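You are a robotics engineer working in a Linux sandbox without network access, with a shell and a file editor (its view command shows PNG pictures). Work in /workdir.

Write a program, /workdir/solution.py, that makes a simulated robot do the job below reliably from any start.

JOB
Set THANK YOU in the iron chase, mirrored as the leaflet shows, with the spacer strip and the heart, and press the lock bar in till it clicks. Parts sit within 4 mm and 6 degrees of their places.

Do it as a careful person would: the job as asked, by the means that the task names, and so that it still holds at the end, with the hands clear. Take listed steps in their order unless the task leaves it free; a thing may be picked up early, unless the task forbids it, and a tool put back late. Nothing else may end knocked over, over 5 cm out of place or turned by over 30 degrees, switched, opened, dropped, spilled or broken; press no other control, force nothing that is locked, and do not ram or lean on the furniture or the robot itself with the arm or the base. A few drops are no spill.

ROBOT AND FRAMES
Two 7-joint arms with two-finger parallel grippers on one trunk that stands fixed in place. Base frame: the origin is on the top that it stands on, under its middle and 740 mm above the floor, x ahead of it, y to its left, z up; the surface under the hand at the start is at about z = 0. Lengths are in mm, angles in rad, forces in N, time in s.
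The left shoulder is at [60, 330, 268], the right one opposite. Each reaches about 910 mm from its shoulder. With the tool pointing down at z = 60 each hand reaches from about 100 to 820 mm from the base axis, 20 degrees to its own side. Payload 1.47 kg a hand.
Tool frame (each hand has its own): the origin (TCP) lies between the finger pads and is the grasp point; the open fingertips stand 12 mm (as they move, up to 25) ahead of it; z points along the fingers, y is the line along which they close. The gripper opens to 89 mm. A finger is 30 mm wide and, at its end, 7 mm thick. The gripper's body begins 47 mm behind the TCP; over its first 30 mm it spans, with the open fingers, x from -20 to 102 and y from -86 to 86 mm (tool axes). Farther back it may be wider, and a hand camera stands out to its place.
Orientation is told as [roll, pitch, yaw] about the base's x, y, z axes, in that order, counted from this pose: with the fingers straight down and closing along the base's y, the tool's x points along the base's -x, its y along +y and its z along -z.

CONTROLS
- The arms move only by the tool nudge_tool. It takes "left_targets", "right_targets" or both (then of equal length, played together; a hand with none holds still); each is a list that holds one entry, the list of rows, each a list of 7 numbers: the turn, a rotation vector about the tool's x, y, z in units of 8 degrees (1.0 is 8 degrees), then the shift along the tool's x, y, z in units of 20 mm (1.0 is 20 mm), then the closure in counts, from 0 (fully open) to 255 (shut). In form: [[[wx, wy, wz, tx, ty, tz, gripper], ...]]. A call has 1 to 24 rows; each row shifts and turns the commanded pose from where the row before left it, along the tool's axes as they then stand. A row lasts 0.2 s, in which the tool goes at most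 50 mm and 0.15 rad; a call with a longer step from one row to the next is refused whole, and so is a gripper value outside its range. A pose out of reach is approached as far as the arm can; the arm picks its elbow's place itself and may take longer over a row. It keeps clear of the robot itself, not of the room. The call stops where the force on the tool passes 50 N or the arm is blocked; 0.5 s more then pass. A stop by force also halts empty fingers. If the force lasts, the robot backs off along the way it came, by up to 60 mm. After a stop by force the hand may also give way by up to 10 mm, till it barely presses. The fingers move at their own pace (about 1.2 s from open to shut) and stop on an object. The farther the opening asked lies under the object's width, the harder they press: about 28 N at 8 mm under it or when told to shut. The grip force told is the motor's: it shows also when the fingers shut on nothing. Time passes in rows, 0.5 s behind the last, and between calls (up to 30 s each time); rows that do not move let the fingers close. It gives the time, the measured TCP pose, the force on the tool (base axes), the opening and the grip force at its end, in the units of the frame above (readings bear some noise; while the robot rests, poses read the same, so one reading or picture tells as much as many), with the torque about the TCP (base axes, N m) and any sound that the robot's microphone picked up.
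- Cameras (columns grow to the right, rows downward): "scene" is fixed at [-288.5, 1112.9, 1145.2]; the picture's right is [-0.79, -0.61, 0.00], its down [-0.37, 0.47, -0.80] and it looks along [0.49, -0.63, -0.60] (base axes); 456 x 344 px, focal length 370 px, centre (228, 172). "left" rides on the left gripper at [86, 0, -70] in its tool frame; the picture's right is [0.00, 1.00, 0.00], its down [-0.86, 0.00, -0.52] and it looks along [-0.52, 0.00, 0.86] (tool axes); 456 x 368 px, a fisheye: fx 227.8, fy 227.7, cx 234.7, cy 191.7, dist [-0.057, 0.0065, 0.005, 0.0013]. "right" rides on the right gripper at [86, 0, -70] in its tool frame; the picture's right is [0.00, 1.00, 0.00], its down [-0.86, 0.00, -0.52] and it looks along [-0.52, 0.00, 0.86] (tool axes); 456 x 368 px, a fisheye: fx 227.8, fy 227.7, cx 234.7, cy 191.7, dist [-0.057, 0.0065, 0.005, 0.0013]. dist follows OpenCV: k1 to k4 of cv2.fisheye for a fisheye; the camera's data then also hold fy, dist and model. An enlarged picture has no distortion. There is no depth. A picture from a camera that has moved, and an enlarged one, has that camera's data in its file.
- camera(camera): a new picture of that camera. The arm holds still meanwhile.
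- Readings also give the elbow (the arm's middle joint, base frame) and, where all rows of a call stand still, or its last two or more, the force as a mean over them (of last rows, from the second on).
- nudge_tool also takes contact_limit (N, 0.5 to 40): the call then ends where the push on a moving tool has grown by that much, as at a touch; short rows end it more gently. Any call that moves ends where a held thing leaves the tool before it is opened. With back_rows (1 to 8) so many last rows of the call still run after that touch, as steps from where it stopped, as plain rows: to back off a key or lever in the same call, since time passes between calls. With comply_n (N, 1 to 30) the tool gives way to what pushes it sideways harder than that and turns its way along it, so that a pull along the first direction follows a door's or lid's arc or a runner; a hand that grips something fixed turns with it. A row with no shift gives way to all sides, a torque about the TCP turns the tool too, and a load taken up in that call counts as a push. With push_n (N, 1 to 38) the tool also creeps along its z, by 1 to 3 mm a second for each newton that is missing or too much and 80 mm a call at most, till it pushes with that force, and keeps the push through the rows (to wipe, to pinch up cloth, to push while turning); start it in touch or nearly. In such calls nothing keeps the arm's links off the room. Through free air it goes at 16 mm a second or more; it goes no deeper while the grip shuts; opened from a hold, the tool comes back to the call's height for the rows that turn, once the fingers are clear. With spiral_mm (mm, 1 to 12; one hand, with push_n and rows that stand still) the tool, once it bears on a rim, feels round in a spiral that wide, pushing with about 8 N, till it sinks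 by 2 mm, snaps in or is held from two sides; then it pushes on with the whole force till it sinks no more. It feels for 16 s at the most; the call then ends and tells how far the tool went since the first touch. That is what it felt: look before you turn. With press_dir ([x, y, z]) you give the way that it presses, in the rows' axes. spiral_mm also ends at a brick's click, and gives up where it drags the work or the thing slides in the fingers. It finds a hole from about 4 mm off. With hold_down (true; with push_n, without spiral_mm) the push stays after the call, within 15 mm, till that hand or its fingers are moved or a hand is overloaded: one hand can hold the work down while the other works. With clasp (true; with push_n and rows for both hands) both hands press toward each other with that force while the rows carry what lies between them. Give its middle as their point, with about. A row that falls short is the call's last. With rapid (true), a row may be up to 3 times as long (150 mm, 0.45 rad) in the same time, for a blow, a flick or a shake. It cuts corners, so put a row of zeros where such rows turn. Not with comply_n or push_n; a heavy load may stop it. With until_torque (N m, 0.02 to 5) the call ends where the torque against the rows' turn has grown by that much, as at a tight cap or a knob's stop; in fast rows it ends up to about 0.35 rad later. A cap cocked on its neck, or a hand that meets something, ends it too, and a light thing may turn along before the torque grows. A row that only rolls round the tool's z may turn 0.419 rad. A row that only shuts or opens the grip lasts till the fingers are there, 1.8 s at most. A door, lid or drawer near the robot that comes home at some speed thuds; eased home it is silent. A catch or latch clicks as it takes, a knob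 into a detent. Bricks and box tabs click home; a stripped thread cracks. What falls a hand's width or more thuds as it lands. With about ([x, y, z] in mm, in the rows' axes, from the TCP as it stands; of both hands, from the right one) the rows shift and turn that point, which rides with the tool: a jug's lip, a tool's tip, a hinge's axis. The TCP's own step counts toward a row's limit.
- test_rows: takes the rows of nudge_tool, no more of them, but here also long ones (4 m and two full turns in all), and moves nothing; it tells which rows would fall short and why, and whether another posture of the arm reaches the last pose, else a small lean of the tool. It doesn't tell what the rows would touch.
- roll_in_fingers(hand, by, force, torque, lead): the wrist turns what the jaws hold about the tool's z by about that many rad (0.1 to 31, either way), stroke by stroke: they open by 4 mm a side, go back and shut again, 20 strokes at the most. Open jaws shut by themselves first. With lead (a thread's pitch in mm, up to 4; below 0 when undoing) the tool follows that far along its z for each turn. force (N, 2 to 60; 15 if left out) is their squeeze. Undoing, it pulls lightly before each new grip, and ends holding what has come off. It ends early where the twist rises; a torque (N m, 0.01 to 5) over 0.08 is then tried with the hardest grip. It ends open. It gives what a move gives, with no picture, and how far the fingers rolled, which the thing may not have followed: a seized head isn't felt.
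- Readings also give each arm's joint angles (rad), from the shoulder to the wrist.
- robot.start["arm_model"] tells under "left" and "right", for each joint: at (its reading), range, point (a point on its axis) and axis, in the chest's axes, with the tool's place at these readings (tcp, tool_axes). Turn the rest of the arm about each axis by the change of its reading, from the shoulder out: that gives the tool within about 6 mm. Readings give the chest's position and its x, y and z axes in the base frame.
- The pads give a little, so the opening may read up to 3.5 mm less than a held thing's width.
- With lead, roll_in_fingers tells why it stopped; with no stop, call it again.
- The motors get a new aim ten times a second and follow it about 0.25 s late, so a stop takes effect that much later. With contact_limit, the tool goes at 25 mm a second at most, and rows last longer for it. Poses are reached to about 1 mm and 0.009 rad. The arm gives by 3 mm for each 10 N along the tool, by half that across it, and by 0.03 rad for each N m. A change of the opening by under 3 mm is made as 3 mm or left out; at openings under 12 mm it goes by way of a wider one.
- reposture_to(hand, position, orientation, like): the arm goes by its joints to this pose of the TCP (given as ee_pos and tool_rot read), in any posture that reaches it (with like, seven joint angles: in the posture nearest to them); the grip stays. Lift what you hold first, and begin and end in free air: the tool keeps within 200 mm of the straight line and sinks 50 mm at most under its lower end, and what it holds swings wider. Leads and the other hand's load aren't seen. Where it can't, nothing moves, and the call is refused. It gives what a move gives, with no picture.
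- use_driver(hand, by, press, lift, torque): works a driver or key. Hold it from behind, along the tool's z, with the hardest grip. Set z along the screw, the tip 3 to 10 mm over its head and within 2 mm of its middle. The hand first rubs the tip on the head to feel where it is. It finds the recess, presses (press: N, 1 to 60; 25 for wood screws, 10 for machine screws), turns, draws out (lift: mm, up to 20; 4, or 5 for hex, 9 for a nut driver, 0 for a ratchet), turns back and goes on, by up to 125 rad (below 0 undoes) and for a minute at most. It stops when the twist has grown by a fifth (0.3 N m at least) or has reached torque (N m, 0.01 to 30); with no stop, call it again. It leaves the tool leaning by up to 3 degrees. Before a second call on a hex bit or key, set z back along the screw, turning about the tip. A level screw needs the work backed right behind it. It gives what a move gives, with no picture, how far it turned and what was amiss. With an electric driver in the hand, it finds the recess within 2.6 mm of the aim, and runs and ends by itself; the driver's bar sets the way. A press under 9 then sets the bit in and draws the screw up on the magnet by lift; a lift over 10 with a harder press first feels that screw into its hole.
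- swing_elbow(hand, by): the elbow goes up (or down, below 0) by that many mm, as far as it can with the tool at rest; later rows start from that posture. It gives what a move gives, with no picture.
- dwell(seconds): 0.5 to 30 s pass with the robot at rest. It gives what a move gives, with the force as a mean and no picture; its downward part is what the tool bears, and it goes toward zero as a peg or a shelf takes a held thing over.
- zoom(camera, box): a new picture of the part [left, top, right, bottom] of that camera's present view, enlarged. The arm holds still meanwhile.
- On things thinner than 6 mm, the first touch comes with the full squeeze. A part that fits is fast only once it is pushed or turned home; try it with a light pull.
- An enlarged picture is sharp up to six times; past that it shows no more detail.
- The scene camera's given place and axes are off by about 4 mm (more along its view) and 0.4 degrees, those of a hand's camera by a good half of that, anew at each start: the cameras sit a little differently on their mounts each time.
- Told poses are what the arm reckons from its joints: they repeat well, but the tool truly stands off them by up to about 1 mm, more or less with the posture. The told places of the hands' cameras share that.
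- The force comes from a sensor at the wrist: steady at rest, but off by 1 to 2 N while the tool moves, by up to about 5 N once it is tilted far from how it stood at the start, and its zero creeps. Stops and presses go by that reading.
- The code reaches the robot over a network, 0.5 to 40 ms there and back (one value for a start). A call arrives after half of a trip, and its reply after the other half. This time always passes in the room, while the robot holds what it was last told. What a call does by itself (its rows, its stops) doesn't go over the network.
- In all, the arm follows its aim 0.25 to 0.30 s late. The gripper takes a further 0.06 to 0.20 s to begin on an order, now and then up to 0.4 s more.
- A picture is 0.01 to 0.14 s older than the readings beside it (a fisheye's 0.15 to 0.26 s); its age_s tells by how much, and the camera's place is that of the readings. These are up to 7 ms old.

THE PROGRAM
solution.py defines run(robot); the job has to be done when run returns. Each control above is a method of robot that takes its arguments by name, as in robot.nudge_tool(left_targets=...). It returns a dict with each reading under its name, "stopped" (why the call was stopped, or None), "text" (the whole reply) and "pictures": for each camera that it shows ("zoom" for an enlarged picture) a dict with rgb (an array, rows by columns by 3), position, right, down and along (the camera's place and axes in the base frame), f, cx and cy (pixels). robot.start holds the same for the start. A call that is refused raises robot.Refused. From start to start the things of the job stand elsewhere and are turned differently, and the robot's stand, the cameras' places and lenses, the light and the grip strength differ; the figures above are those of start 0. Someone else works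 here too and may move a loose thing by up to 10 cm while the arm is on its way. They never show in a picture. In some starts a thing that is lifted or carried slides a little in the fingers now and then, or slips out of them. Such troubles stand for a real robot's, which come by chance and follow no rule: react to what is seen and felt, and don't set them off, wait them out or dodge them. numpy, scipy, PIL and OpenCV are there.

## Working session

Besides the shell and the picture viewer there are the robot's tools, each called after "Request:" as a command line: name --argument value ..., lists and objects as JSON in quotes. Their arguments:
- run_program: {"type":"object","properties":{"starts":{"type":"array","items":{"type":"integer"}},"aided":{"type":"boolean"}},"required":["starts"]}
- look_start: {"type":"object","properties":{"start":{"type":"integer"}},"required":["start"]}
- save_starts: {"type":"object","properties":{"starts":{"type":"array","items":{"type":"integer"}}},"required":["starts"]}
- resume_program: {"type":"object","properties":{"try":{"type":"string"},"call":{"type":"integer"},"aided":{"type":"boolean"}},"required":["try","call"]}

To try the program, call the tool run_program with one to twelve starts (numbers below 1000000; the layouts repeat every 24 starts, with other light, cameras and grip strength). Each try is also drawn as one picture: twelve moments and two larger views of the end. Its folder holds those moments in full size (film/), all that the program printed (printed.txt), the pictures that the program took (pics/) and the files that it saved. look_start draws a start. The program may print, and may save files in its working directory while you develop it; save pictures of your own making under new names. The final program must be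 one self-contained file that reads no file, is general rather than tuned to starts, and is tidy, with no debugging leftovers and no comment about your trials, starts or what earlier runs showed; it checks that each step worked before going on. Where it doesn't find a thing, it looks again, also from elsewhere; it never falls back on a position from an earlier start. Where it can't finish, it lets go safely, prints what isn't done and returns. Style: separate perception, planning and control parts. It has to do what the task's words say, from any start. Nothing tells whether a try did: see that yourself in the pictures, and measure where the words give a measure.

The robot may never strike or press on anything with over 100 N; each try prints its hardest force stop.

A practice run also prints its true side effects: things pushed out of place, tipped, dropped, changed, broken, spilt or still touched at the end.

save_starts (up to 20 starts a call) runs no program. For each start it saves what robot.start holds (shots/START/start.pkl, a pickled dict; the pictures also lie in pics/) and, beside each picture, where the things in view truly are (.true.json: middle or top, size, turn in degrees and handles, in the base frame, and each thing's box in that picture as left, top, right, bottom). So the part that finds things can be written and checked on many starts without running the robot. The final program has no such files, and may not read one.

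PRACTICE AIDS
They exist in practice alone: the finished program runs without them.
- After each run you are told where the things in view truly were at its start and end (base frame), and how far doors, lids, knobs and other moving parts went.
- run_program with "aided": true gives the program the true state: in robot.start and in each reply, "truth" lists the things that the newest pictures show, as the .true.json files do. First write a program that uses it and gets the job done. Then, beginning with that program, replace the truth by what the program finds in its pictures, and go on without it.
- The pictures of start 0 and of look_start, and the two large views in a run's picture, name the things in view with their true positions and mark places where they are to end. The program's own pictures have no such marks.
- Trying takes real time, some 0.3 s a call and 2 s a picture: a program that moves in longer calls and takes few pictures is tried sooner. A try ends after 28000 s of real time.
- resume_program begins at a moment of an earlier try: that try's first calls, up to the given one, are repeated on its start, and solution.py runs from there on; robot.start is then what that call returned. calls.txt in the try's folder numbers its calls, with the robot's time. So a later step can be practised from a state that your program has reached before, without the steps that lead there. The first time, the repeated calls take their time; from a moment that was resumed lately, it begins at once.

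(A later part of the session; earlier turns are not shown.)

```bash
cd /workdir && cat src/f_job.py
```

```text
# =============================================================================
# The job
# =============================================================================

MOST_TRIES = 36             # for one part


class Job:
    def __init__(self, robot):
        self.hands = {side: Hand(robot, side) for side in ("left", "right")}
        self.cameras = {side: Camera(robot, hand) for side, hand in self.hands.items()}
        self.world = World([hand.arm.base for hand in self.hands.values()])
        self.planner = Planner(self.world, [arm for hand in self.hands.values()
                                            for arm in hand.arms.values()])
        self.active = self.hands["left"]
        self.chase_unclear = False
        self.locked = False

    # ------------------------------------------------------------- getting about

    def other(self, hand):
        return self.hands["right" if hand.side == "left" else "left"]

    def check_load(self, hand):
        """Notes where a part fell, if it has left the fingers."""
        if hand.part and not hand.holds():
            shape, frame = hand.part, hand.part_pose()
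            hand.part = hand.grasp = None
            self.world.lose(shape, frame[:3, 3])
            raise Trouble(f"the {shape.name} slipped out")

    def way(self, hand, before, stops, boxes, carried):
        """A route to the first stop that the arm can take after the poses `before`, and from
        which it can go on to the other stops."""
        for route in self.planner.routes(hand.arm, [hand.aim, *before][-1], hand.joints[6],
                                         stops[0], boxes, carried):
            if hand.can_follow(before, route, stops[1:]):
                return route
        self.planner.failures[hand.arm].append(stops[-1])
        raise Trouble("the arm does not get there")

    def travel(self, hand, *stops):
        """Brings the tool to the first of the stops."""
        arrived = hand.follow(self.way(hand, [], stops, hand.boxes(), hand.part))
        if arrived:
            hand.raise_elbow()
        self.check_load(hand)
        if not arrived:
            self.planner.failures[hand.arm].append(stops[-1])
            raise Trouble("the arm was held up")

    def unwind(self, hand):
        """Goes by the joints to a plain posture: where the arm is, or else nearer to its side."""
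        hand.shift(max(250 - hand.pose[2, 3], 0) * Z)
        arm, yaw = hand.arm, tool_yaw(hand.pose)
        for azimuth in np.linspace(arm.polar(hand.pose[:3, 3])[1], arm.outward, 4):
            if hand.pose[2, 3] < 170 or hand.reposture(arm.plain(azimuth, yaw)):
                return

    def go_aside(self, hand, radius, height):
        """Swings the hand out to its own side, if it can without spinning the tool."""
        for loosen in (lambda: None, lambda: hand.shift(40 * (X + Z)), lambda: self.unwind(hand)):
            loosen()
            yaw = tool_yaw(hand.aim) - hand.arm.polar(hand.aim[:3, 3])[1]
            for spin in (0, 1.5, -1.5, np.pi):
                with suppress(Trouble):
                    return self.travel(hand, hand.arm.aside(radius, height, yaw + spin))
        raise Trouble("the arm does not get out of the way")

    def change_tuck(self, hand, tuck):
        if hand.arm.tuck != tuck:
            self.go_aside(hand, 300, 180)
            if not all(map(hand.reposture, hand.arms[tuck].turnover(hand.joints))):
                raise Trouble("the wrist does not turn over")

    def park(self, hand):
        self.change_tuck(hand, 0)
        if distance(hand.pose, hand.arm.aside(480, 340, 0))[0] > 30:
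            self.go_aside(hand, 480, 340)

    def use(self, arm):
        """Makes room for the arm and gives it the posture that is needed; gives its hand."""
        hand = self.active = self.hands[arm.side]
        try:
            self.park(self.other(hand))
        except Trouble:
            self.park(hand)
            self.park(self.other(hand))
        self.change_tuck(hand, arm.tuck)
        if hand.wound and not hand.part:
            self.unwind(hand)
        return hand

    def go_to_look(self, target, eyes):
        """Brings a camera to one of the eyes; gives that camera, or None."""
        for arm, tool in self.planner.viewpoints(target, eyes, self.active.arm)[:10]:
            with suppress(Trouble):
                self.use(arm).set_opening(FULLY_OPEN)
                self.travel(self.active, tool)
                return self.cameras[arm.side]

    # ------------------------------------------------------------- finding things

    def sightings(self, camera, top, thorough):
        world = self.world
        top = top.without(world.leaflet_boxes())
        return camera.find_parts(top, world.robot_boxes(top.eye), world.supports,
                                 world.things(*STRIPS), thorough)

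    def survey(self, thorough):
        """Looks the whole table over from above, each hand on its own side."""
        world, tops, sightings = self.world, [], []
        for side, span in product(self.hands, (165, 495)):
            y = np.sign(self.hands[side].arm.base[1]) * span
            with suppress(Trouble):
                hand, camera = self.use(self.hands[side].arms[0]), self.cameras[side]
                hand.set_opening(FULLY_OPEN)
                lookout = tool_pose((400, y, 470), np.pi, 0.12) @ pose(-CAMERA_IN_TOOL[:3, 3])
                self.travel(hand, lookout)
                camera.calibrate()
                tops.append(camera.top_view((10, y - 270), (620, y + 270)))
                if not world.seated:
                    world.mat = find_mat(tops) or world.mat
                    world.leaflet = world.mat and find_leaflet(tops, world.mat) or world.leaflet
                if world.mat:
                    sightings += self.sightings(camera, tops[-1], thorough)
        world.take_in(sightings)

    def look_around(self, point, wanted):
        """Looks at the table around a point; a wanted block may also lie toppled there."""
        world = self.world
        camera = self.go_to_look(point * (1, 1, 0), [
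            (point[0] + dx, point[1] + dy, 310)
            for dx, dy in ((0, 0), (70, 0), (140, 0), (-70, 0), (70, 90), (70, -90))])
        if camera:
            top = camera.top_view(point[:2] - 170, point[:2] + 170)
            world.take_in(self.sightings(camera, top, True))
            if wanted.relief and not world.knows(wanted):
                known = world.loose_boxes() + world.leaflet_boxes() + world.robot_boxes(top.eye)
                if world.knows(CHASE):
                    known += placed(world.chase, chase_boxes()[1:] + world.contents())
                skip = top.behind(grown(known, 2))
                world.take_in(find_toppled(top, wanted, skip, world.supports))

    def search(self, shape):
        """Looks for a part where it was lost, then over the whole table, then bit by bit."""
        world = self.world
        if shape in world.lost:
            self.look_around(world.lost[shape], shape)
        if not world.knows(shape):
            self.survey(thorough=True)
        points = np.array(list(product((220.0, 450.0), range(-560, 561, 280), [0])))
        order = np.argsort(np.linalg.norm(points - world.lost.get(shape, MEETINGS.mean(0)), axis=1))
        for point in points[order] if world.mat else []:
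            if not world.knows(shape):
                self.look_around(point, shape)
        if not world.knows(shape):
            raise DeadEnd(f"the {shape.name} is nowhere to be seen")

    def find(self, shape):
        """Makes sure that the world has a pose for the part that is good enough to plan with."""
        world = self.world
        if not world.knows(shape):
            self.search(shape)
        if shape in world.glimpsed:
            world.glimpsed.remove(shape)
            if shape is CHASE:
                self.look_at_chase()
            elif world.misfit(shape) < 2:
                self.check_seats([shape])
            elif shape.face and upper_axis(world.loose[shape])[2] == 0:
                self.find_face(shape)

    def inspect(self, camera, shape, guess):
        """Measures a loose part from where the hand stands."""
        frame = camera.measure(shape, guess, self.world.supports, self.world.things(shape))
        if frame is None or self.world.bare_floor(shape, frame):
            self.world.refute(shape, guess[:3, 3])
            raise Trouble(f"the {shape.name} is not where it was")
        self.world.loose[shape] = frame

    def look_from(self, target, offsets):
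        """Brings a camera to one of the offsets from the target; gives that camera."""
        camera = self.go_to_look(target, [target + offset for offset in offsets])
        if camera is None:
            raise Trouble("no camera gets near enough")
        return camera

    def look_down_at(self, target):
        return self.look_from(target, [(dx, dy, 200) for dx, dy in (
            (0, 0), (50, 0), (-50, 0), (0, 50), (0, -50), (100, 0), (-100, 0))])

    def find_face(self, shape):
        """Looks at one of the two sides that may be the face of a part that lies on a side."""
        frame = self.world.loose[shape]
        face = frame[:3, 2]
        offsets = [175 * Z + 125 * sign * face + shift * np.cross(face, Z)
                   for sign in (1, -1) for shift in (0, 50, -50)]
        self.inspect(self.look_from(frame[:3, 3], offsets), shape, frame)

    def measure_chase(self, hand, from_above):
        world, camera = self.world, self.cameras[hand.side]
        boxes = grown(placed(hand.pose, hand.load_boxes()) + world.loose_boxes(), 1.5)
        return camera.measure_chase(world.chase, world.contents(), boxes, from_above)

    def look_at_chase(self):
        """Measures the chase from above; gives the camera, which stays there."""
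        world = self.world
        camera = self.look_down_at(world.chase[:3, 3])
        frame = self.measure_chase(camera.hand, from_above=True)
        if frame is None:
            world.refute(CHASE, world.chase[:3, 3])
            raise Trouble("the chase is not where it was")
        world.chase = frame
        return camera

    def confirm_chase(self, hand):
        """Measures the chase from just over it.

        Little of it may show there, so if that fails again after a new look from above, the hand
        goes on by feel.
        """
        frame = self.measure_chase(hand, from_above=False)
        failed_before, self.chase_unclear = self.chase_unclear, frame is None
        if frame is not None:
            self.world.chase = frame
        elif not failed_before:
            self.world.glimpsed.add(CHASE)
            raise Trouble("the chase may have moved")

    def check_grasp(self, hand):
        """Measures how the part sits in the fingers."""
        self.check_load(hand)
        grasp = self.cameras[hand.side].measure_held(hand.part, hand.grasp)
        if grasp is None:
            raise Trouble(f"the {hand.part.name} does not sit in the fingers as it should")
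        hand.grasp = grasp

    # ------------------------------------------------------------- handling parts

    def approach(self, shape):
        """Brings a hand over the part and measures it from there; gives the transfer to make,
        or None if there is no way to take the part."""
        world = self.world
        for _ in range(4):
            options = self.planner.transfers(shape, world.loose[shape])
            if not options:
                return None
            plan = options[0]
            hand, tool = self.use(plan.arm), plan.frame @ plan.grasp
            hand.set_opening(max(plan.opening, 50))
            self.travel(hand, standoff(plan.frame, plan.grasp), tool)
            self.planner.failures[plan.arm].append(tool)
            self.inspect(self.cameras[hand.side], shape, plan.frame)
            self.planner.failures[plan.arm].pop()
            frame = world.loose[shape]
            shift, angle = distance(frame, plan.frame)
            still = self.planner.pickups(plan.arm, shape, frame, [(plan.grasp, 0.0)])
            if still and shift < 12 and angle < 0.2:
                plan, tool = replace(still[0], goal=plan.goal), frame @ plan.grasp
                self.way(hand, [tool, pose(45 * Z) @ tool], self.planner.stops(shape, plan),
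                         hand.boxes() + placed(inverse(plan.grasp), shape.boxes), shape)
                return plan
        raise Trouble(f"the {shape.name} does not stay in place")

    def pick(self, hand, shape, plan):
        tool, up = plan.frame @ plan.grasp, plan.frame[:3, :3] @ upper_axis(plan.frame)
        hand.set_opening(plan.opening)
        if not (hand.follow([pose(40 * up) @ tool, pose(24 * up) @ tool], 15)
                and hand.feel([tool], 5.0, 4.0) and hand.grip(shape, plan.grasp)):
            hand.part = hand.grasp = None
            hand.set_opening(plan.opening)
            hand.shift(STANDOFF * up)
            self.world.refute(shape, plan.frame[:3, 3])
            self.planner.failures[plan.arm].append(tool)
            raise Trouble(f"the fingers missed the {shape.name}")
        del self.world.loose[shape]
        hand.follow([pose(10 * up) @ hand.aim, pose(10 * up + 35 * Z) @ hand.aim], 12)
        self.check_load(hand)

    def drag(self, shape):
        """Draws a part out of a tight spot, with the shut fingertips on its top."""
        world, start = self.world, self.world.loose[shape]
        way, pokes = self.planner.way_out(shape, self.active.arm)
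        (world.lose if pokes else world.refute)(shape, start[:3, 3])
        hand, tool = self.bring_fingertips(pokes, f"there is no way to take the {shape.name}")
        self.inspect(self.cameras[hand.side], shape, start)
        tool = world.loose[shape] @ inverse(start) @ tool
        hand.feel([pose(10 * Z) @ tool], 4.0, 5.0)
        if not hand.feel([pose(-5 * Z) @ tool], 3.0, 1.5):
            hand.follow([pose(way) @ hand.aim], 3.0, push_n=4.0)
        hand.shift(STANDOFF * Z, 12)
        world.lose(shape, start[:3, 3] + way)

    def put_down(self, hand, goal):
        """Sets the held part down on the mat, by feel."""
        shape = hand.part
        self.travel(hand, pose(45 * Z) @ goal @ hand.grasp, goal @ hand.grasp)
        with suppress(Trouble):
            self.check_grasp(hand)
        self.check_load(hand)
        free = hand.feel([pose(8 * Z) @ goal @ hand.grasp], 5.0, 5.0)
        self.check_load(hand)
        if not free and hand.part_pose()[2, 3] > goal[2, 3] + 11:
            hand.shift(35 * Z)
            self.world.blocked.append(goal)
            raise Trouble(f"something lies where the {shape.name} was to go")
        hand.feel([pose(-1.5 * Z) @ goal @ hand.grasp], 4.0, 1.5)
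        self.check_load(hand)
        self.world.loose[shape] = hand.release(14)
        hand.shift(STANDOFF * Z)

    def stage(self, hand):
        """Sets the held part down where it can be taken up again."""
        goal = self.planner.resting_place(hand.arm, hand.part, hand.grasp)
        if goal is None:
            raise Trouble(f"no place for the {hand.part.name}")
        self.put_down(hand, goal)

    def pass_over(self, giver):
        """The other hand takes the strip by the side that is to be up, and sets it down."""
        shape, taker = giver.part, self.other(giver)
        offer, grasp = self.planner.meeting(shape, giver.side, giver.grasp)
        self.travel(giver, offer)
        self.check_grasp(giver)
        frame = giver.part_pose()
        taker.set_opening(grip_width(shape, grasp) + 30)
        self.travel(taker, frame @ grasp @ pose(-150 * Z), frame @ grasp)
        taker.follow([frame @ grasp @ pose(-STANDOFF * Z)], 25)
        frame = self.cameras[taker.side].measure_offered(
            shape, frame, placed(giver.pose, grown(finger_boxes(giver.opening), 4.0)))
        taken = (frame is not None and taker.follow([frame @ grasp @ pose(-30 * Z)], 15)
                 and taker.feel([frame @ grasp], 5.0, 4.0) and taker.grip(shape, grasp))
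        leaver = giver if taken else taker
        leaver.part = leaver.grasp = None
        leaver.set_opening(55)
        leaver.follow([leaver.aim @ pose(-150 * Z)], 25)
        self.use(self.other(leaver).arm)
        if not taken:
            raise Trouble(f"the other hand missed the {shape.name}")
        self.stage(taker)

    def over_slot(self, hand, offset, dip=0.0):
        """The tool's pose with its part at an offset from the slot, its right end dipped."""
        return self.world.chase @ pose(offset) @ slot_of(hand.part) @ turn(dip * Y) @ hand.grasp

    def offset(self, hand):
        """Where the held part is, counted from its slot."""
        return (inverse(self.world.chase @ slot_of(hand.part)) @ hand.part_pose())[:3, 3]

    def sink(self, hand, spot, height, dip=0.0):
        """Lowers the held part by feel; tells whether it got about as far down as asked."""
        limit = 8.0 if hand.part is LOCK_BAR else 4.0
        if not hand.feel([self.over_slot(hand, (*spot[:2], height), dip)], limit, 2.0):
            self.check_load(hand)
            if self.offset(hand)[2] > max(height + 3, 7):
                return False
            hand.shift(1.0 * Z)
        return True

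    def slide(self, hand, axis, back):
        """Slides the held part along an axis of the chase till it touches, then a little back."""
        direction = self.world.chase[:3, axis]
        hand.feel([pose((4.5 - self.offset(hand)[axis]) * direction) @ hand.aim], 4.0, 0.7)
        self.check_load(hand)
        hand.shift(-back * direction)

    def lower(self, hand, height):
        """Brings the held part down beside its neighbours, and up to them.

        A part with little room first rides just over the rim till it touches the far side of
        its gap; the spacer, which has rim at both ends, dips its right end for that.
        """
        shape, spot = hand.part, self.planner.entry(hand.part)
        dip = SPACER_DIP * (shape is SPACER)
        hand.follow([self.over_slot(hand, spot + 29 * Z, dip)], 10)
        if any(shape is line[-1] for line in LINES):
            axis = int(shape is LOCK_BAR)
            if not self.sink(hand, spot, RIM_HEIGHT + (0 if dip else 2), dip):
                return False
            self.slide(hand, axis, PLAY[axis] / 2)
            spot = self.offset(hand)
        if not self.sink(hand, spot, height):
            return False
        if shape.relief:
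            self.slide(hand, 1, 0.5)
            self.slide(hand, 0, 0.3)
        return True

    def seat(self, hand):
        """Puts the held part in its slot, measuring both from just above it."""
        shape, entry = hand.part, self.planner.entry(hand.part)
        self.travel(hand, *(self.over_slot(hand, entry + height * Z) for height in (HOVER, 8)))
        for _ in range(3):
            self.check_grasp(hand)
            self.confirm_chase(hand)
            height, = self.planner.release_heights(shape, [hand.grasp])
            if height == np.inf:
                raise Trouble(f"the {shape.name} has slid too far in the fingers")
            if np.linalg.norm(self.offset(hand) - entry - HOVER * Z) < 8:
                if self.lower(hand, height + 0.3):
                    self.world.loose[shape] = pose(-self.offset(hand)[2] * Z) @ hand.release(4.5)
                    self.world.glimpsed.add(shape)
                    hand.shift(35 * self.world.chase[:3, 2], 10)
                    return
                hand.shift((HOVER - self.offset(hand)[2]) * self.world.chase[:3, 2], 10)
            hand.follow([self.over_slot(hand, entry + HOVER * Z)], 15)
        self.world.glimpsed.add(CHASE)
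        self.planner.failures[hand.arm].append(self.over_slot(hand, entry + 8 * Z))
        raise Trouble(f"the {shape.name} does not go in")

    def bring_fingertips(self, pokes, complaint):
        """Brings shut fingertips over the first poke that they get to: (hand, tool pose)."""
        for arm, tool in pokes[:10]:
            with suppress(Trouble):
                hand = self.use(arm)
                hand.set_opening(0)
                self.travel(hand, pose(45 * Z) @ tool, tool)
                return hand, tool
        raise Trouble(complaint)

    def touch_down(self, y, height, yaws):
        """Sets shut fingertips on what lies at about that height on the bed's middle line."""
        world = self.world
        spot = world.chase @ pose((0, y, BED_Z + height))
        hand, tool = self.bring_fingertips(self.planner.pokes(spot, yaws, self.active.arm),
                                           "the fingertips do not reach into the chase")
        tool = inverse(world.chase) @ tool
        self.confirm_chase(hand)
        hand.feel([world.chase @ pose(14 * Z) @ tool], 4.0, 5.0)
        hand.feel([world.chase @ pose(-6 * Z) @ tool], 3.0, 1.5)
        return hand

    def push_spacer(self, gap):
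        """Pushes the spacer, and with it the first line, up to the head.

        The fingers' flat narrow sides do it just over the floor, where they cannot tip it.
        """
        world, touching = self.world, slot_of(SPACER)[1, 3] - SPACER.half[1] - FINGER_HALF_WIDTH
        y = max(touching - gap - 5, (touching - gap + FINGER_HALF_WIDTH - BED[1]) / 2)
        hand = self.touch_down(y, 0.0, (np.pi / 2, -np.pi / 2))
        _, ahead, up = world.chase[:3, :3].T
        near = pose((touching - y - 4) * ahead) @ hand.aim
        for lift in (2.0, 3.5, 5.0):
            hand.shift((lift - (hand.aim - near)[:3, 3] @ up) * up)
            if hand.feel([pose(lift * up) @ near], 4.0, 2.0):
                hand.feel([pose(9 * ahead) @ hand.aim], 4.0, 0.7)
                break
        hand.shift(-4 * ahead)
        hand.shift(STANDOFF * up, 12)
        world.loose[SPACER] = world.chase @ slot_of(SPACER)
        world.glimpsed.add(SPACER)

    def press_bar(self):
        """Presses the lock bar down, and notes if it clicks."""
        world = self.world
        clicks = sum(hand.clicks for hand in self.hands.values())
        y = slot_of(LOCK_BAR)[1, 3] + world.seated[LOCK_BAR][1]
        hand = self.touch_down(y, LOCK_BAR.size[2], (0, np.pi))
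        up = world.chase[:3, 2]
        self.locked = (sum(hand.clicks for hand in self.hands.values()) > clicks
                       or hand.press(-up, PRESS_LIMIT))
        hand.shift(STANDOFF * up, 10)
        if not self.locked:
            self.check_seats([LOCK_BAR])
            raise Trouble("the lock bar does not click")

    def check_seats(self, shapes):
        """Looks from above where parts have come to lie; each counts as set if that is its slot."""
        world, camera = self.world, self.look_at_chase()
        for shape in shapes:
            world.seated.pop(shape, None)
            self.inspect(camera, shape,
                         world.chase @ pose(0.4 * self.planner.entry(shape)) @ slot_of(shape))
            if world.misfit(shape) > 1:
                world.glimpsed.discard(shape)
                raise Trouble(f"the {shape.name} does not lie flat in its slot")
            world.count_as_set(shape)

    # ------------------------------------------------------------- the whole

    def transfer(self, shape):
        """Takes the part and brings it nearer to its slot; tells whether it is in the chase now."""
        plan = self.approach(shape)
        if plan is None:
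            guess = self.world.loose[shape]
            self.inspect(self.look_down_at(guess[:3, 3]), shape, guess)
            plan = self.approach(shape)
        if plan is None:
            self.drag(shape)
            return False
        hand = self.active
        self.pick(hand, shape, plan)
        if plan.goal is not None:
            self.put_down(hand, plan.goal)
        elif shape in STRIPS and upper_axis(plan.frame)[2] < 1:
            self.pass_over(hand)
        else:
            self.seat(hand)
            return True
        return False

    def advance(self, shape):
        """Does the next thing that a part needs to come to its slot."""
        world = self.world
        self.find(shape)
        if shape in world.seated:
            return
        if self.locked:
            raise DeadEnd(f"the {shape.name} is out of place in the locked chase")
        if (shape is SPACER and world.spacer_gap() is not None) or self.transfer(shape):
            if shape is SPACER and world.spacer_gap() is not None:
                self.push_spacer(world.spacer_gap())
            self.check_seats(STEPS[-2::-1] if shape is STEPS[-2] else [shape])

    def empty_hands(self):
        """Sets down whatever the hands hold: at a good place, or else where they are."""
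        for hand in self.hands.values():
            for _ in range(8):
                with suppress(Trouble):
                    if hand.part:
                        self.stage(hand)
            if hand.part:
                hand.feel([pose(-hand.pose[2, 3] * Z) @ hand.aim], 4.0, 4.0)
                if hand.part.corners(hand.part_pose())[:, 2].min() > 40:
                    raise DeadEnd(f"there is no safe place to let go of the {hand.part.name}")
                self.world.lose(hand.part, hand.release(14)[:3, 3])
                hand.shift(STANDOFF * Z)

    def withdraw(self):
        """Leaves both hands empty and clear of the work."""
        with suppress(DeadEnd):
            self.empty_hands()
            for hand in (self.active, self.other(self.active)):
                with suppress(Trouble):
                    self.park(hand)

    def to_do(self):
        return [shape for shape in STEPS if shape not in self.world.seated]

    def run(self):
        self.survey(thorough=False)
        if not all(map(self.world.knows, (*BLOCKS.values(), *STRIPS, CHASE))):
            self.survey(thorough=True)
        tries = Counter()
        while self.to_do() or not self.locked:
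            shape = (self.to_do() or STEPS[-1:])[0]
            tries[shape] += 1
            if tries[shape] > MOST_TRIES:
                raise DeadEnd(f"the {shape.name} does not come to its place")
            try:
                self.find(CHASE)
                if self.to_do():
                    self.advance(shape)
                else:
                    self.press_bar()
                    self.check_seats(STEPS)
            except Trouble as trouble:
                print(f"Again: {trouble}.")
                self.empty_hands()


def run(robot):
    job = Job(robot)
    try:
        job.run()
        print("THANK YOU is set and locked.")
    except (DeadEnd, robot.Refused) as reason:
        left = [shape.name for shape in job.to_do()] + ["the click"] * (not job.locked)
        print(f"Not done: {', '.join(left)}; {reason}.")
    finally:
        job.withdraw()
```

```bash
cd /workdir && cat src/a_geometry.py && cat src/e_control.py
```

```text
"""Sets THANK YOU, mirrored, in the iron chase and presses the lock bar home.

Lengths are in mm, angles in rad, poses are 4 x 4 matrices.  The file has five
parts: geometry and models, perception, planning, control, and the job itself.
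"""
from collections import Counter
from contextlib import suppress
from copy import copy
from dataclasses import dataclass, field, replace
from functools import cache, partial
from itertools import product

import cv2
import numpy as np
from scipy.spatial.transform import Rotation

# =============================================================================
# Geometry and models
# =============================================================================

X, Y, Z = np.eye(3)
TOOL_DOWN = np.diag([-1.0, 1.0, -1.0])
CORNERS = np.array([(x, y, z) for x in (-1, 1) for y in (-1, 1) for z in (-1, 1)], float)


def rotation(vector):
    return cv2.Rodrigues(np.asarray(vector, float))[0]


def rotation_vector(matrix):
    return Rotation.from_matrix(matrix).as_rotvec()


def pose(position=(0, 0, 0), axes=np.eye(3)):
    result = np.eye(4)
    result[:3, :3], result[:3, 3] = axes, position
    return result


def turn(vector):
    return pose(axes=rotation(vector))


def inverse(frame):
    return pose(-frame[:3, :3].T @ frame[:3, 3], frame[:3, :3].T)


def apply(frame, points):
    return np.asarray(points, float) @ frame[:3, :3].T + frame[:3, 3]


def unit(vectors):
    return vectors / (np.linalg.norm(vectors, axis=-1, keepdims=True) + 1e-12)


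def wrap(angle):
    return (angle + np.pi) % (2 * np.pi) - np.pi


def distance(a, b):
    """The shift and the angle between two poses."""
    return (np.linalg.norm(a[:3, 3] - b[:3, 3]),
            np.linalg.norm(rotation_vector(a[:3, :3].T @ b[:3, :3])))


def tool_pose(position, yaw, pitch=0.0):
    """Fingers down; at yaw 0 the camera is on the robot's side of the hand."""
    return pose(position, rotation(yaw * Z) @ rotation(pitch * Y) @ TOOL_DOWN)


def tool_yaw(frames):
    return np.arctan2(-frames[..., 0, 1], frames[..., 1, 1])


def heading(frame):
    return np.arctan2(frame[1, 0], frame[0, 0])


def upper_axis(frame):
    """Which of a frame's own six directions points up most."""
    k = np.argmax(abs(frame[2, :3]))
    return np.eye(3)[k] * np.sign(frame[2, k])


def raised(frame, height):
    return pose(max(height - frame[2, 3], 0) * Z) @ frame


def box(low, high):
    """A box is a pose and half its size."""
    return pose((np.array(low) + high) / 2), abs(np.array(high) - low) / 2


def placed(frame, boxes):
    return [(frame @ middle, half) for middle, half in boxes]


def grown(boxes, margin):
    return [(middle, half + margin) for middle, half in boxes]


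def gaps(frames, boxes, obstacles):
    """For each frame, how far the boxes that ride on it stay from the obstacles, at least."""
    moving = np.array(frames)[:, None] @ np.array([middle for middle, _ in boxes])
    fixed = np.array([middle for middle, _ in obstacles])
    a, b = (np.array([half for _, half in group]) for group in (boxes, obstacles))
    offset = fixed[:, :3, 3] - moving[:, :, None, :3, 3]
    result = np.linalg.norm(offset, axis=3) - np.linalg.norm(a, axis=1)[:, None]
    result -= np.linalg.norm(b, axis=1)
    i, j, k = np.nonzero(result < 30)
    first, second = moving[i, j, :3, :3].transpose(0, 2, 1), fixed[k, :3, :3].transpose(0, 2, 1)
    axes = unit(np.concatenate([first, second, np.cross(
        first[:, :, None], second[:, None]).reshape(-1, 9, 3) + 1e-6], 1)).transpose(0, 2, 1)
    result[i, j, k] = (abs(offset[i, j, k, None] @ axes) - a[j, None] @ abs(first @ axes)
                       - b[k, None] @ abs(second @ axes)).max((1, 2), initial=-np.inf)
    return result.min((1, 2))


def arc(x, y, radius, first, last, steps=8):
    angles = np.radians(np.linspace(first, last, steps + 1))
    return [(x + radius * np.cos(a), y + radius * np.sin(a)) for a in angles]


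def heart_outline():
    t = np.linspace(2 * np.pi, 0, 28, endpoint=False)
    height = 13 * np.cos(t) - 5 * np.cos(2 * t) - 2 * np.cos(3 * t) - np.cos(4 * t)
    return list(zip(17.1 * np.sin(t) ** 3, 1.15 * height + 2.5))


def rectangle(x0, y0, x1, y1):
    return [(x0, y0), (x1, y0), (x1, y1), (x0, y1)]


@dataclass(eq=False)
class Shape:
    """A box about its middle (x wide, y toward the head, z up).

    The face outlines, counter-clockwise and holes clockwise, stand `relief` above it.
    A `reversible` part looks the same when it is turned end for end.
    """
    name: str
    size: tuple
    face: list = field(default_factory=list)
    relief: float = 0.0
    reversible: bool = False
    bevel: float = 0.6

    def __post_init__(self):
        self.half = np.array(self.size) / 2
        self.face = [np.array(outline, float) for outline in self.face]
        self.boxes = [box(-self.half, self.half)]
        if self.relief:
            x, y, z = self.half - (2, 2.5, 0)
            self.boxes.append(box((-x, -y, z), (x, y, z + self.relief)))

    def corners(self, frame, margin=0.0):
        return apply(frame, CORNERS * (self.half + margin))


def block(name, width, *face, reversible=False):
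    return Shape(name, (width, 42.0, 20.0), list(face), 3.3, reversible)


BLOCKS = {shape.name: shape for shape in (
    block("T", 27.0, [(-11.5, 18.5), (-11.5, 12.3), (-3.2, 12.3), (-3.2, -18.5), (3.2, -18.5),
                      (3.2, 12.3), (11.5, 12.3), (11.5, 18.5)]),
    block("H", 28.0, [(-12, 18.5), (-12, -18.5), (-5.8, -18.5), (-5.8, -3.1), (5.8, -3.1),
                      (5.8, -18.5), (12, -18.5), (12, 18.5), (5.8, 18.5), (5.8, 3.1),
                      (-5.8, 3.1), (-5.8, 18.5)], reversible=True),
    block("A", 30.0, [(-3.55, 18.5), (-13.15, -18.5), (-6.25, -18.5), (-4.2, -10.6), (4.2, -10.6),
                      (6.25, -18.5), (13.15, -18.5), (3.55, 18.5)],
          [(0, 5.4), (2.75, -5.1), (-2.75, -5.1)]),
    block("N", 29.0, [(-12.5, 18.5), (-12.5, -18.5), (-5.4, -18.5), (6.3, 5.3), (6.3, -18.5),
                      (12.5, -18.5), (12.5, 18.5), (5.4, 18.5), (-6.3, -5.3), (-6.3, 18.5)],
          reversible=True),
    block("K", 26.0, [(-11, 18.5), (-1.6, 1.6), (-11, -18.5), (-4.3, -18.5), (2.2, -4.7),
                      (4.8, -4.7), (4.8, -18.5), (11, -18.5), (11, 18.5), (4.8, 18.5), (4.8, 3),
                      (-4.4, 18.5)]),
    block("Y", 28.5, [(-12.25, 18.5), (-3.3, -1.8), (-3.3, -18.5), (3.3, -18.5), (3.3, -1.8),
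                      (12.25, 18.5), (5.5, 18.5), (0, 6.3), (-5.5, 18.5)]),
    block("O", 30.5, arc(0, 5.25, 13.25, 0, 180) + arc(0, -5.25, 13.25, 180, 360),
          arc(0, 5.25, 7.05, 180, 0) + arc(0, -5.25, 7.05, 360, 180), reversible=True),
    block("U", 27.5, [(-11.75, 18.5)] + arc(0, -6.75, 11.75, 180, 360)
          + [(11.75, 18.5), (5.55, 18.5)] + arc(0, -6.75, 5.55, 360, 180) + [(-5.55, 18.5)]),
    block("heart", 53.5, heart_outline(), arc(21.45, 0, 2.5, 0, 315, 7),
          arc(-21.45, 0, 2.5, 0, 315, 7)),
    block("L", 22.5, [(3.05, 18.5), (3.05, -12.3), (-9.25, -12.3), (-9.25, -18.5),
                      (9.25, -18.5), (9.25, 18.5)]),
    block("E", 24.5, [(-10.25, 18.5), (-10.25, 12.3), (4.05, 12.3), (4.05, 3.1), (-7, 3.1),
                      (-7, -3.1), (4.05, -3.1), (4.05, -12.3), (-10.25, -12.3), (-10.25, -18.5),
                      (10.25, -18.5), (10.25, 18.5)]),
)}
SPACER = Shape("spacer", (140.0, 9.0, 18.0), reversible=True)
LOCK_BAR = Shape("lock bar", (138.0, 16.0, 21.0),
                 [rectangle(20, -2, 60, 2), rectangle(-60, -2, -20, 2)], reversible=True, bevel=2.0)
CHASE = Shape("chase", (168.0, 136.0, 19.0), [rectangle(-26.4, 57, 26.4, 66.8)])
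STRIPS = (SPACER, LOCK_BAR)

BED = np.array([71.15, 55.15])          # half the room inside the chase
BED_Z = 4.0 - CHASE.half[2]             # its floor, from the chase's middle
RIM_HEIGHT = 15.0                       # over the floor
RIM_BEVEL = 0.3
MAT_TOP = 8.0
LEAFLET_WIDTH = 420.0
TABLE = box((-900, -1200, -50), (1200, 1200, 0))
# The leaflet's steps: lines from the head to the foot, each from right to left (mirrored).
LINES = ([BLOCKS[name] for name in "THANK"], [SPACER],
         [BLOCKS[name] for name in ("Y", "O", "U", "heart")], [LOCK_BAR])
STEPS = [shape for line in LINES for shape in line]
# What room is left in the full chase, along a line and across the lines.
PLAY = 2 * BED - (SPACER.size[0], sum(line[0].size[1] for line in LINES))

FINGER_HALF_WIDTH = 15.0
FINGER_THICKNESS = 7.0
FULLY_OPEN = 88.8
CAMERA_IN_TOOL = pose((86, 0, -70), np.array([[0, -0.857, -0.515], [1, 0, 0], [0, -0.515, 0.857]]))


def fingertip(opening):
    """How far the fingertips stand ahead of the TCP; their links swing on an arc."""
    return np.sqrt(55.0 ** 2 - (opening / 2 - 8.5) ** 2) - 30.4


def finger_boxes(opening):
    inner, tip, x = opening / 2, fingertip(opening), FINGER_HALF_WIDTH
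    boxes = []
    for sign in (1, -1):
        boxes += [box((-x, sign * inner, tip - 17), (x, sign * (inner + FINGER_THICKNESS), tip)),
                  box((-x, sign * inner, tip - 42), (x, sign * (inner + 14), tip - 17)),
                  box((-19, sign * inner, -47), (19, sign * (inner + 36), tip - 38))]
    return boxes


def hand_boxes(opening):
    """The fingers, and with a little to spare the gripper's body, the camera and the wrist."""
    width = max(opening / 2 + 44, 58)
    return finger_boxes(opening) + [box((-23, -width, -80), (23, width, -44)),
                                    box((0, -45, -110), (105, 45, -44)),
                                    box((-50, -58, -260), (50, 58, -77))]


def lying(shape, up):
    """A part's pose on the plane z = 0 with its side `up` on top."""
    return pose((shape.half @ abs(up) + shape.relief * (up[2] < 0)) * Z,
                rotation(np.cross(up, Z) * np.pi / 2 if up[2] > -1 else np.pi * X))


def neighbours(shape):
    """The parts to the right of a part in its line, and the lines above it."""
    k = [shape in line for line in LINES].index(True)
    return LINES[k][:LINES[k].index(shape)], LINES[:k]


def slot_of(shape):
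    """A part's place in the chase, with all parts pushed to the head and to the right."""
    before, above = neighbours(shape)
    x = BED[0] - sum(other.size[0] for other in before) - shape.half[0] if shape.relief else 0.0
    y = BED[1] - sum(line[0].size[1] for line in above) - shape.half[1]
    return pose((x, y, BED_Z + shape.half[2]))


def chase_boxes():
    x, y, z = CHASE.half
    return [box((-x, -y, -z), (x, y, BED_Z))] + [
        wall for sign in (1, -1) for wall in (box((sign * BED[0], -y, -z), (sign * x, y, z)),
                                              box((-x, sign * BED[1], -z), (x, sign * y, z)))]


def nearest_twin(shape, frame, reference):
    """Of the poses in which a part looks the same, the one nearest the reference."""
    axes = np.eye(3) if not shape.face else [Z] if shape.reversible else []
    return min([frame] + [frame @ turn(np.pi * axis) for axis in axes],
               key=lambda twin: distance(twin, reference)[1])


# =============================================================================
# Control
# =============================================================================

ELBOW_SWING = 250.0


class Trouble(Exception):
    """A step did not work out; the caller may look again and repeat it."""


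class DeadEnd(Exception):
    """The job cannot be finished."""


class Hand:
    """One arm with its gripper."""

    def __init__(self, robot, side):
        self.robot, self.side = robot, side
        self.arms = {tuck: Arm(robot.start, side, tuck) for tuck in (0, 1, -1)}
        self.clicks = 0
        self.read(robot.start)
        self.aim = self.pose.copy()     # the commanded pose, from which rows count
        self.closure = 0.0
        self.part = self.grasp = None   # what it holds, and the tool's pose in that part's frame

    def read(self, reply):
        side = self.side
        self.reply = reply
        self.pose = pose(reply[side + "_ee_pos"],
                         Rotation.from_euler("xyz", reply[side + "_tool_rot"]).as_matrix()
                         @ TOOL_DOWN)
        self.joints = np.array(reply[side + "_joint angles"])
        self.force = np.array(reply[side + "_wrist_force"])
        self.opening = reply[side + "_width"]
        sounds = reply["text"].partition("heard:")[2]
        self.clicks += "snap" in sounds or "click" in sounds

    @property
    def arm(self):
        return self.arms[tuck_of(self.joints)]

    @property
    def wound(self):
        """Near its column an arm may twist its shoulder joints against each other, and stay so."""
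        return not self.arm.tuck and abs(self.joints[2]) > 2.0

    def load_boxes(self):
        return placed(inverse(self.grasp), self.part.boxes) if self.part else []

    def boxes(self):
        return hand_boxes(min(self.opening, FULLY_OPEN)) + self.load_boxes()

    def part_pose(self):
        return self.pose @ inverse(self.grasp)

    def holds(self):
        return self.part is not None and -5 < self.opening - grip_width(self.part, self.grasp) < 2

    def rows(self, waypoints, step, swivel=0.14):
        rows, last = [], self.aim
        for waypoint in waypoints:
            shift = waypoint[:3, 3] - last[:3, 3]
            spin = rotation_vector(last[:3, :3].T @ waypoint[:3, :3])
            count = int(max(np.linalg.norm(shift) / step, np.linalg.norm(spin) / swivel)) + 1
            for k in range(count):
                axes = last[:3, :3] @ rotation(spin * k / count)
                row = [*spin / count / np.radians(8), *axes.T @ shift / count / 20, self.closure]
                rows.append([float(value) for value in row])
            last = waypoint
        return rows

    def nudge(self, rows, **options):
        self.read(self.robot.nudge_tool(**{self.side + "_targets": [rows]}, **options))
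        return not self.reply["stopped"] and "out of reach" not in self.reply["text"]

    def can_follow(self, before, route, after):
        """Asks the robot, without moving, whether the arm gets through all these waypoints."""
        chosen = np.unique(np.linspace(0, len(route) - 2, 17).round().astype(int))
        rows = self.rows([*before, *(route[k] for k in chosen), route[-1], *after], 1000.0, 4.0)
        return "fall short" not in self.robot.test_rows(**{self.side + "_targets": [rows]})["text"]

    def follow(self, waypoints, step=45.0, **options):
        """Moves through the waypoints in straight lines; tells whether it got to the last.

        A quick move ends with a short rest, since the arm lags and pictures are a little old.
        """
        rows = self.rows([*waypoints, *waypoints[-1:] * 2 * (step > 10)], step)
        done = all(self.nudge(rows[i:i + 24], **options) for i in range(0, len(rows), 24))
        shift, angle = distance(self.pose, waypoints[-1])
        self.aim = (waypoints[-1] if done and shift < 1.2 and angle < 0.01 else self.pose).copy()
        return done and shift < 8 and angle < 0.06

    def feel(self, waypoints, limit=4.0, step=3.0):
        """Like follow, but slowly and only as far as nothing is in the way."""
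        return self.follow(waypoints, step, contact_limit=limit)

    def shift(self, vector, step=20.0):
        return self.follow([pose(vector) @ self.aim], step)

    def press(self, direction, limit):
        """Presses harder and harder, up to the limit; tells whether something clicked."""
        clicks, zero = self.clicks, self.force
        for _ in range(24):
            self.shift(1.5 * direction)
            push = (zero - self.force) @ direction
            if self.clicks > clicks or self.reply["stopped"] or push > limit:
                break
        return self.clicks > clicks

    def reposture(self, joints):
        """Goes by the joints; tells whether the arm has come to about that posture."""
        target, = self.arm.tools(joints[None])
        orientation = Rotation.from_matrix(target[:3, :3] @ TOOL_DOWN).as_euler("xyz")
        try:
            self.read(self.robot.reposture_to(hand=self.side, position=target[:3, 3].tolist(),
                                              orientation=orientation.tolist(),
                                              like=joints.tolist()))
        except self.robot.Refused:
            return False
        self.aim = (target if distance(self.pose, target)[0] < 4 else self.pose).copy()
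        return not self.reply["stopped"] and abs(self.joints - joints).max() < 0.6

    def raise_elbow(self):
        """Long swings leave the elbow out to one side; plans count on its being on top."""
        far_out = self.arm.polar(self.pose[:3, 3])[0] > 400
        if far_out and not self.arm.tuck and self.joints[1] > 0.4 and 0.6 < abs(self.joints[2]) < 2:
            with suppress(self.robot.Refused):
                self.read(self.robot.swing_elbow(hand=self.side, by=ELBOW_SWING))
            if distance(self.pose, self.aim)[0] > 1.2:
                self.aim = self.pose.copy()

    def set_opening(self, opening):
        closure = float(np.clip((FULLY_OPEN - opening) / 0.35, 0, 255))
        if closure != self.closure:
            self.closure = closure
            self.nudge([[0, 0, 0, 0, 0, 0, closure]])

    def grip(self, part, grasp):
        self.part, self.grasp = part, grasp
        self.set_opening(0)
        return self.holds()

    def release(self, spare):
        """Opens the fingers by `spare` beyond the part's width; gives the part's pose."""
        frame = self.part_pose()
        self.set_opening(grip_width(self.part, self.grasp) + spare)
        self.part = self.grasp = None
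        return frame
```

```bash
cd /workdir && cat dev/hook.py && cat dev/st.py && cat dev/ag.sh && cat dev/resume.py && cat dev/x_drop.py
```

```text
# ---- DEV HOOK
import time as _time, pickle as _pickle
np.set_printoptions(precision=2, suppress=True, linewidth=200)
_S = dict(n=0, truth={}, t0=_time.time(), fits=[], calls=0)
def _short(n):
    n=n.replace('letter ','').replace(' block','').replace('iron ','').replace(' strip','')
    return n.upper() if len(n)==1 else n
def _show(F):
    return f"({F[0,3]:.1f},{F[1,3]:.1f},{F[2,3]:.1f} y{np.degrees(heading(F)):.1f} T{np.degrees(np.arccos(np.clip(F[2,2],-1,1))):.1f})"
def _rel(F):
    return f"[{F[0,3]:.2f} {F[1,3]:.2f} {F[2,3]:.2f} r{np.degrees(rotation_vector(F[:3,:3])).round(1)}]"
def _true(shape):
    t=_S['truth'].get(shape.name)
    return '' if not t else f"true({t['centre'][0]:.0f},{t['centre'][1]:.0f},{t['centre'][2]-shape.relief/2:.1f} y{t['yaw']:.0f} T{t['tilt']})"
import builtins as _bi
_LOG=open('log.txt','w')
def _log(*a): _bi.print(f"#{_S['n']} {_S.get('t',0):.0f}s", *a,file=_LOG,flush=True)
def print(*a):
    _log(*a)
    if not str(a[0]).startswith('Again'): _bi.print(*a)
class _Robot:
    def __init__(s, r): s.r=r; s.start=r.start; s.Refused=r.Refused
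    def __getattr__(s, name):
        def call(**k):
            try: o=getattr(s.r,name)(**k)
            except s.Refused as e:
                _S['n']+=1; _log('REFUSED',name,str(e)[:200]); raise
            _S['n']+=1; _S['calls']+=1; _S['t']=o.get('time_s',_S.get('t',0))
            for t in o.get('truth',[]) or []: _S['truth'][_short(t['name'])]=t
            extra=[l for l in o['text'].split('\n') if not l.split(':')[0].startswith(('time_s','left_','right_','chest','head')) and l.strip()]
            if name=='test_rows':
                if 'short' in o['text']: _log('  TEST',o['text'][:200])
            elif name!='zoom' and (o.get('stopped') or any(w in o['text'] for w in ('reach','heard'))): (lambda e:(e or not k.get('contact_limit')) and _log('  !',name[:6],e,o.get(('left' if 'left_targets' in k else 'right')+'_wrist_force')))(' '.join(e for e in extra if 'joints allow' not in e and 'changed by as much' not in e)[:260])
            return o
        return call
_zoom=Camera.zoom
def _z(s,p):
    v=_zoom(s,p); v.n=_S['n']; _S['fits'].append(('view',v.n,v.frame,v.focal,v.centre,s.hand.pose,s.hand.opening)); return v
Camera.zoom=_z
_fit=fit_shape
def fit_shape(views,shape,guess,*a,**k):
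    f=_fit(views,shape,guess,*a,**k); _S['last']=(f,views,k.get('boxes',())); return f
_best=best_fit
def best_fit(views,shape,guesses,reach,**k):
    f=_best(views,shape,guesses,reach,**k); _S['last']=(f,views,k.get('boxes',())); return f
_refit=refit_chase
def refit_chase(views,guess,boxes):
    f=_refit(views,guess,boxes); _S['last']=(f,views,boxes); return f
_strip=fit_strip
def fit_strip(views,shape,guess,su,props,boxes):
    f=_strip(views,shape,guess,su,props,boxes); _S['last']=(f,views,boxes); return f
def _wrap(cls,name,before=None,after=None):
    f=getattr(cls,name)
    def g(s,*a,**k):
        if before: before(s,*a,**k)
        r=f(s,*a,**k)
        if after: after(r,s,*a,**k)
        return r
    setattr(cls,name,g)
def _keep(kind,shape,guess):
    f,views,boxes=_S['last']; _S['fits'].append((kind,[v.n for v in views],shape.name,f.frame,f.score,guess,boxes)); return f
_wrap(Camera,'calibrate',after=lambda r,s:_log('mount',s.hand.side,None if s.mount_error is None else _rel(s.mount_error)))
_wrap(Camera,'measure',after=lambda r,s,sh,g,su,b:(lambda f:_log('measure',sh.name,r is not None,f'{f.score:.2f}',_show(f.frame),_true(sh),'vs guess',_rel(inverse(g)@f.frame)))(_keep('measure',sh,g)))
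_wrap(Planner,'transfers',after=lambda r,s,sh,fr:r and _log(' plan',sh.name,r[0].arm.side,r[0].arm.tuck,f'{r[0].cost:.1f}',r[0].goal is not None and _show(r[0].goal)))
_wrap(Camera,'measure_offered',after=lambda r,s,sh,g,b:(lambda f:_log('offered',sh.name,f'{f.score:.2f}',_rel(inverse(g)@f.frame)))(_keep('offered',sh,g)))
_wrap(Camera,'measure_held',after=lambda r,s,sh,g:(lambda f:_log('held',sh.name,f'{f.score:.2f}',r is not None and _rel(g@inverse(r)),f'w{s.hand.opening}'))(_keep('held',sh,s.hand.pose@inverse(g))))
_wrap(Camera,'measure_chase',after=lambda r,s,g,c,b,ro:(lambda f:_log('chase','above' if ro else 'hover',f'{f.score:.2f}',r is not None and _show(r),_true(CHASE),_rel(inverse(g)@(f.frame if r is None else r))))(_keep('chase',CHASE,g)))
_wrap(World,'take_in',after=lambda r,s,x:_log('world',s.leaflet and np.round(s.leaflet),'chase',s.chase is not None and _show(s.chase),'missing',[b.name for b in [*BLOCKS.values(),*STRIPS] if b not in s.loose and b not in s.seated],'off',[(k.name,_show(F),_true(k)) for k,F in s.loose.items() if k.name in _S['truth'] and np.linalg.norm(F[:2,3]-_S['truth'][k.name]['centre'][:2])>8]))
_wrap(Job,'pick',before=lambda s,h,sh,p:_log('PICK',sh.name,h.side,f'open {p.opening} tuck {tuck_of(h.joints)}','grasp',p.grasp[:3,3].round(1),p.grasp[:3,0].round(2),'goal',p.goal is not None and _show(p.goal)))
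_wrap(Hand,'reposture',after=lambda r,s,j:_log('reposture',s.side,r,tuck_of(j),s.pose[:3,3].round(),j.round(1),s.joints.round(1),f'd{abs(j-s.joints).max():.2f}',s.arm.clearance(j[None]).round()))
_re=Hand.raise_elbow
def _r2(s):
    j,n,p=s.joints,_S['n'],s.pose;_re(s)
    if _S['n']>n:_log('elbow',s.side,j.round(1),s.joints.round(1),np.round(distance(p,s.pose),3),s.reply['stopped'])
Hand.raise_elbow=_r2
_wrap(Hand,'release',before=lambda s,sp:_log('release',s.part.name,_rel(inverse(slot_of(s.part))@inverse(_S['job'].world.chase)@s.pose@inverse(s.grasp)) if s.part in STEPS else '','F',s.force))
def _off(j,h): return (j.offset(h).round(1),h.force.round(0)) if h.part else None
_wrap(Job,'sink',after=lambda r,s,h,sp,he,d=0:_log(' sink',r,f'to {he:.1f}',bool(h.reply['stopped']),_off(s,h)))
_feel=Hand.feel
def _f(s,w,*a,**k):
    r=_feel(s,w,*a,**k)
    if s.part in STEPS and _S.get('slide'): _log(' slide touch',not r,_off(_S['job'],s))
    return r
Hand.feel=_f
_wrap(Job,'slide',before=lambda s,*a:_S.update(slide=1),after=lambda r,s,*a:_S.update(slide=0))
_wrap(Planner,'way_out',after=lambda r,s,sh,b:_log('DRAG',sh.name,r[0],len(r[1])))
_wrap(Job,'push_spacer',before=lambda s,g:_log('PUSH',f'{g:.1f}'))
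_follow=Hand.follow
def _fo(s,w,*a,**k):
    r=_follow(s,w,*a,**k)
    if not r and not k: _log('  short',s.side,np.round(distance(s.pose,w[-1]),2),s.pose[:3,3].round(),s.joints.round(1),s.force)
    return r
Hand.follow=_fo
_wrap(Hand,'press',after=lambda r,s,*a:_log('press',r,s.force))
_wrap(World,'count_as_set',before=lambda w,sh:_log('SEATED',sh.name,f'misfit {w.misfit(sh):.2f}',_rel(w.from_slot(sh))))
_NAMES={**BLOCKS,'spacer':SPACER,'lock bar':LOCK_BAR,'chase':CHASE}
def _save(job,shape):
    w=job.world; nm=lambda d:{k.name:v for k,v in d.items()}
    st=dict(call=_S['calls'],n=_S['n'],mat=w.mat,leaflet=w.leaflet,chase=w.chase,loose=nm(w.loose),seated=nm(w.seated),lost=nm(w.lost),glimpsed=[k.name for k in w.glimpsed],active=job.active.side,
        hands={k:(h.aim,h.closure,job.cameras[k].mount_error) for k,h in job.hands.items()},truth=_S['truth'],
        start={**{k:v for k,v in _S['start'].items() if k in('arm_model','chest position')},'pictures':{k:{**{a:b for a,b in v.items() if a!='rgb'},'shape':v['rgb'].shape} for k,v in _S['start']['pictures'].items()}})
    if all(h.part is None for h in job.hands.values()):
        _S.setdefault('states',[]).append(st); _log('STATE',shape.name,job.active.side,job.active.joints.round(1))
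_wrap(Job,'find',before=lambda j,sh:sh is CHASE and _save(j,(j.to_do() or STEPS[-1:])[0]))
_run=run
RESUME=None
def run(robot):
    r=_Robot(robot)
    if RESUME:
        st=RESUME['start']
        r.start={**robot.start,**st,'pictures':{k:{**v,'rgb':np.zeros(v['shape'],np.uint8)} for k,v in st['pictures'].items()}}
        _S.update(n=RESUME['n'],calls=RESUME['call'],truth=RESUME['truth'])
    _S['start']=r.start
    init=Job.__init__
    def i2(s,r):
        init(s,r); _S['job']=s
        if RESUME:
            w=s.world; un=lambda d:{_NAMES[k]:v for k,v in d.items()}
            w.mat,w.leaflet,w.chase=RESUME['mat'],RESUME['leaflet'],RESUME['chase']
            w.loose,w.seated,w.lost=un(RESUME['loose']),un(RESUME['seated']),un(RESUME['lost'])
            w.glimpsed={_NAMES[k] for k in RESUME['glimpsed']}; s.active=s.hands[RESUME['active']]
            for k,h in s.hands.items(): h.aim,h.closure,s.cameras[k].mount_error=RESUME['hands'][k]
            sv=s.survey
            s.survey=lambda thorough: _S.get('states') and sv(thorough)
    Job.__init__=i2
    try: _run(r)
    finally:
        _pickle.dump(_S['fits'],open('fits.pkl','wb')); _pickle.dump(_S.get('states'),open('states.pkl','wb')); _log('real',round(_time.time()-_S['t0']),'cpu',round(_time.process_time()))
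from lib import *
SH={**BLOCKS,'spacer':SPACER,'lock bar':LOCK_BAR,'chase':CHASE}
def state(run,n):
    S=pickle.load(open(glob.glob(f'/workdir/runs/{run}')[0]+'/states.pkl','rb'));st=[s for s in S if s['n']>=n][0]
    arms=[Arm(st['start'],k,t) for k in('left','right') for t in(0,1,-1)];w=World([a.base for a in arms[::3]]);un=lambda d:{SH[k]:v for k,v in d.items()}
    w.mat,w.leaflet,w.chase=st['mat'],st['leaflet'],st['chase'];w.loose,w.seated,w.lost=un(st['loose']),un(st['seated']),un(st['lost'])
    return w,Planner(w,arms),st
#!/bin/bash
for r in /workdir/runs/$1_start*; do echo "== ${r##*/} $(tail -1 $r/log.txt | cut -d' ' -f2-)"; grep -E "${2:-Again|False [0-9t]|DRAG|short|REFUSED}" $r/log.txt | grep -v -E 'PICK| plan ' | sed -e 's/array(//g; s/  */ /g' | awk '{k=$3" "$4" "$5" "$6" "$7; c[k]++; if(c[k]<=2) print}' | cut -c1-${3:-140} | head -${4:-14}; done
import sys,glob,pickle,base64
d=glob.glob(f'/workdir/runs/{sys.argv[1]}*')[0]
st=[s for s in pickle.load(open(d+'/states.pkl','rb')) if s['n']==int(sys.argv[2])][0]
open('/workdir/dev/x_resume.py','w').write(f"\nimport base64 as _b\nRESUME=_pickle.loads(_b.b64decode({base64.b64encode(pickle.dumps(st))!r}))\n"+(open(sys.argv[3]).read() if len(sys.argv)>3 else ''))
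print(d,'call',st['call'])

_seat=Job.seat; _dropped=set()
def _s(job,hand):
    sh=hand.part
    if sh not in _dropped and not (RESUME and sh.name==RESUME.get('skip')):
        _dropped.add(sh)
        rng=np.random.default_rng(int(abs(job.world.chase[0,3])*1000)+len(_dropped))
        goal=job.over_slot(hand,job.planner.entry(sh)+HOVER*Z)
        route=job.way(hand,[],[goal],hand.boxes(),sh)
        near=[k for k,w in enumerate(route) if distance(w,goal)[0]<110]
        k=rng.choice(near)
        hand.follow(route[:k+1])
        if hand.holds():
            _log('DROP',sh.name,_rel(inverse(job.world.chase)@hand.part_pose()))
            hand.set_opening(grip_width(sh,hand.grasp)+10); hand.set_opening(0)
        job.check_load(hand)
    _seat(job,hand)
Job.seat=_s
MOST_TRIES=10
```

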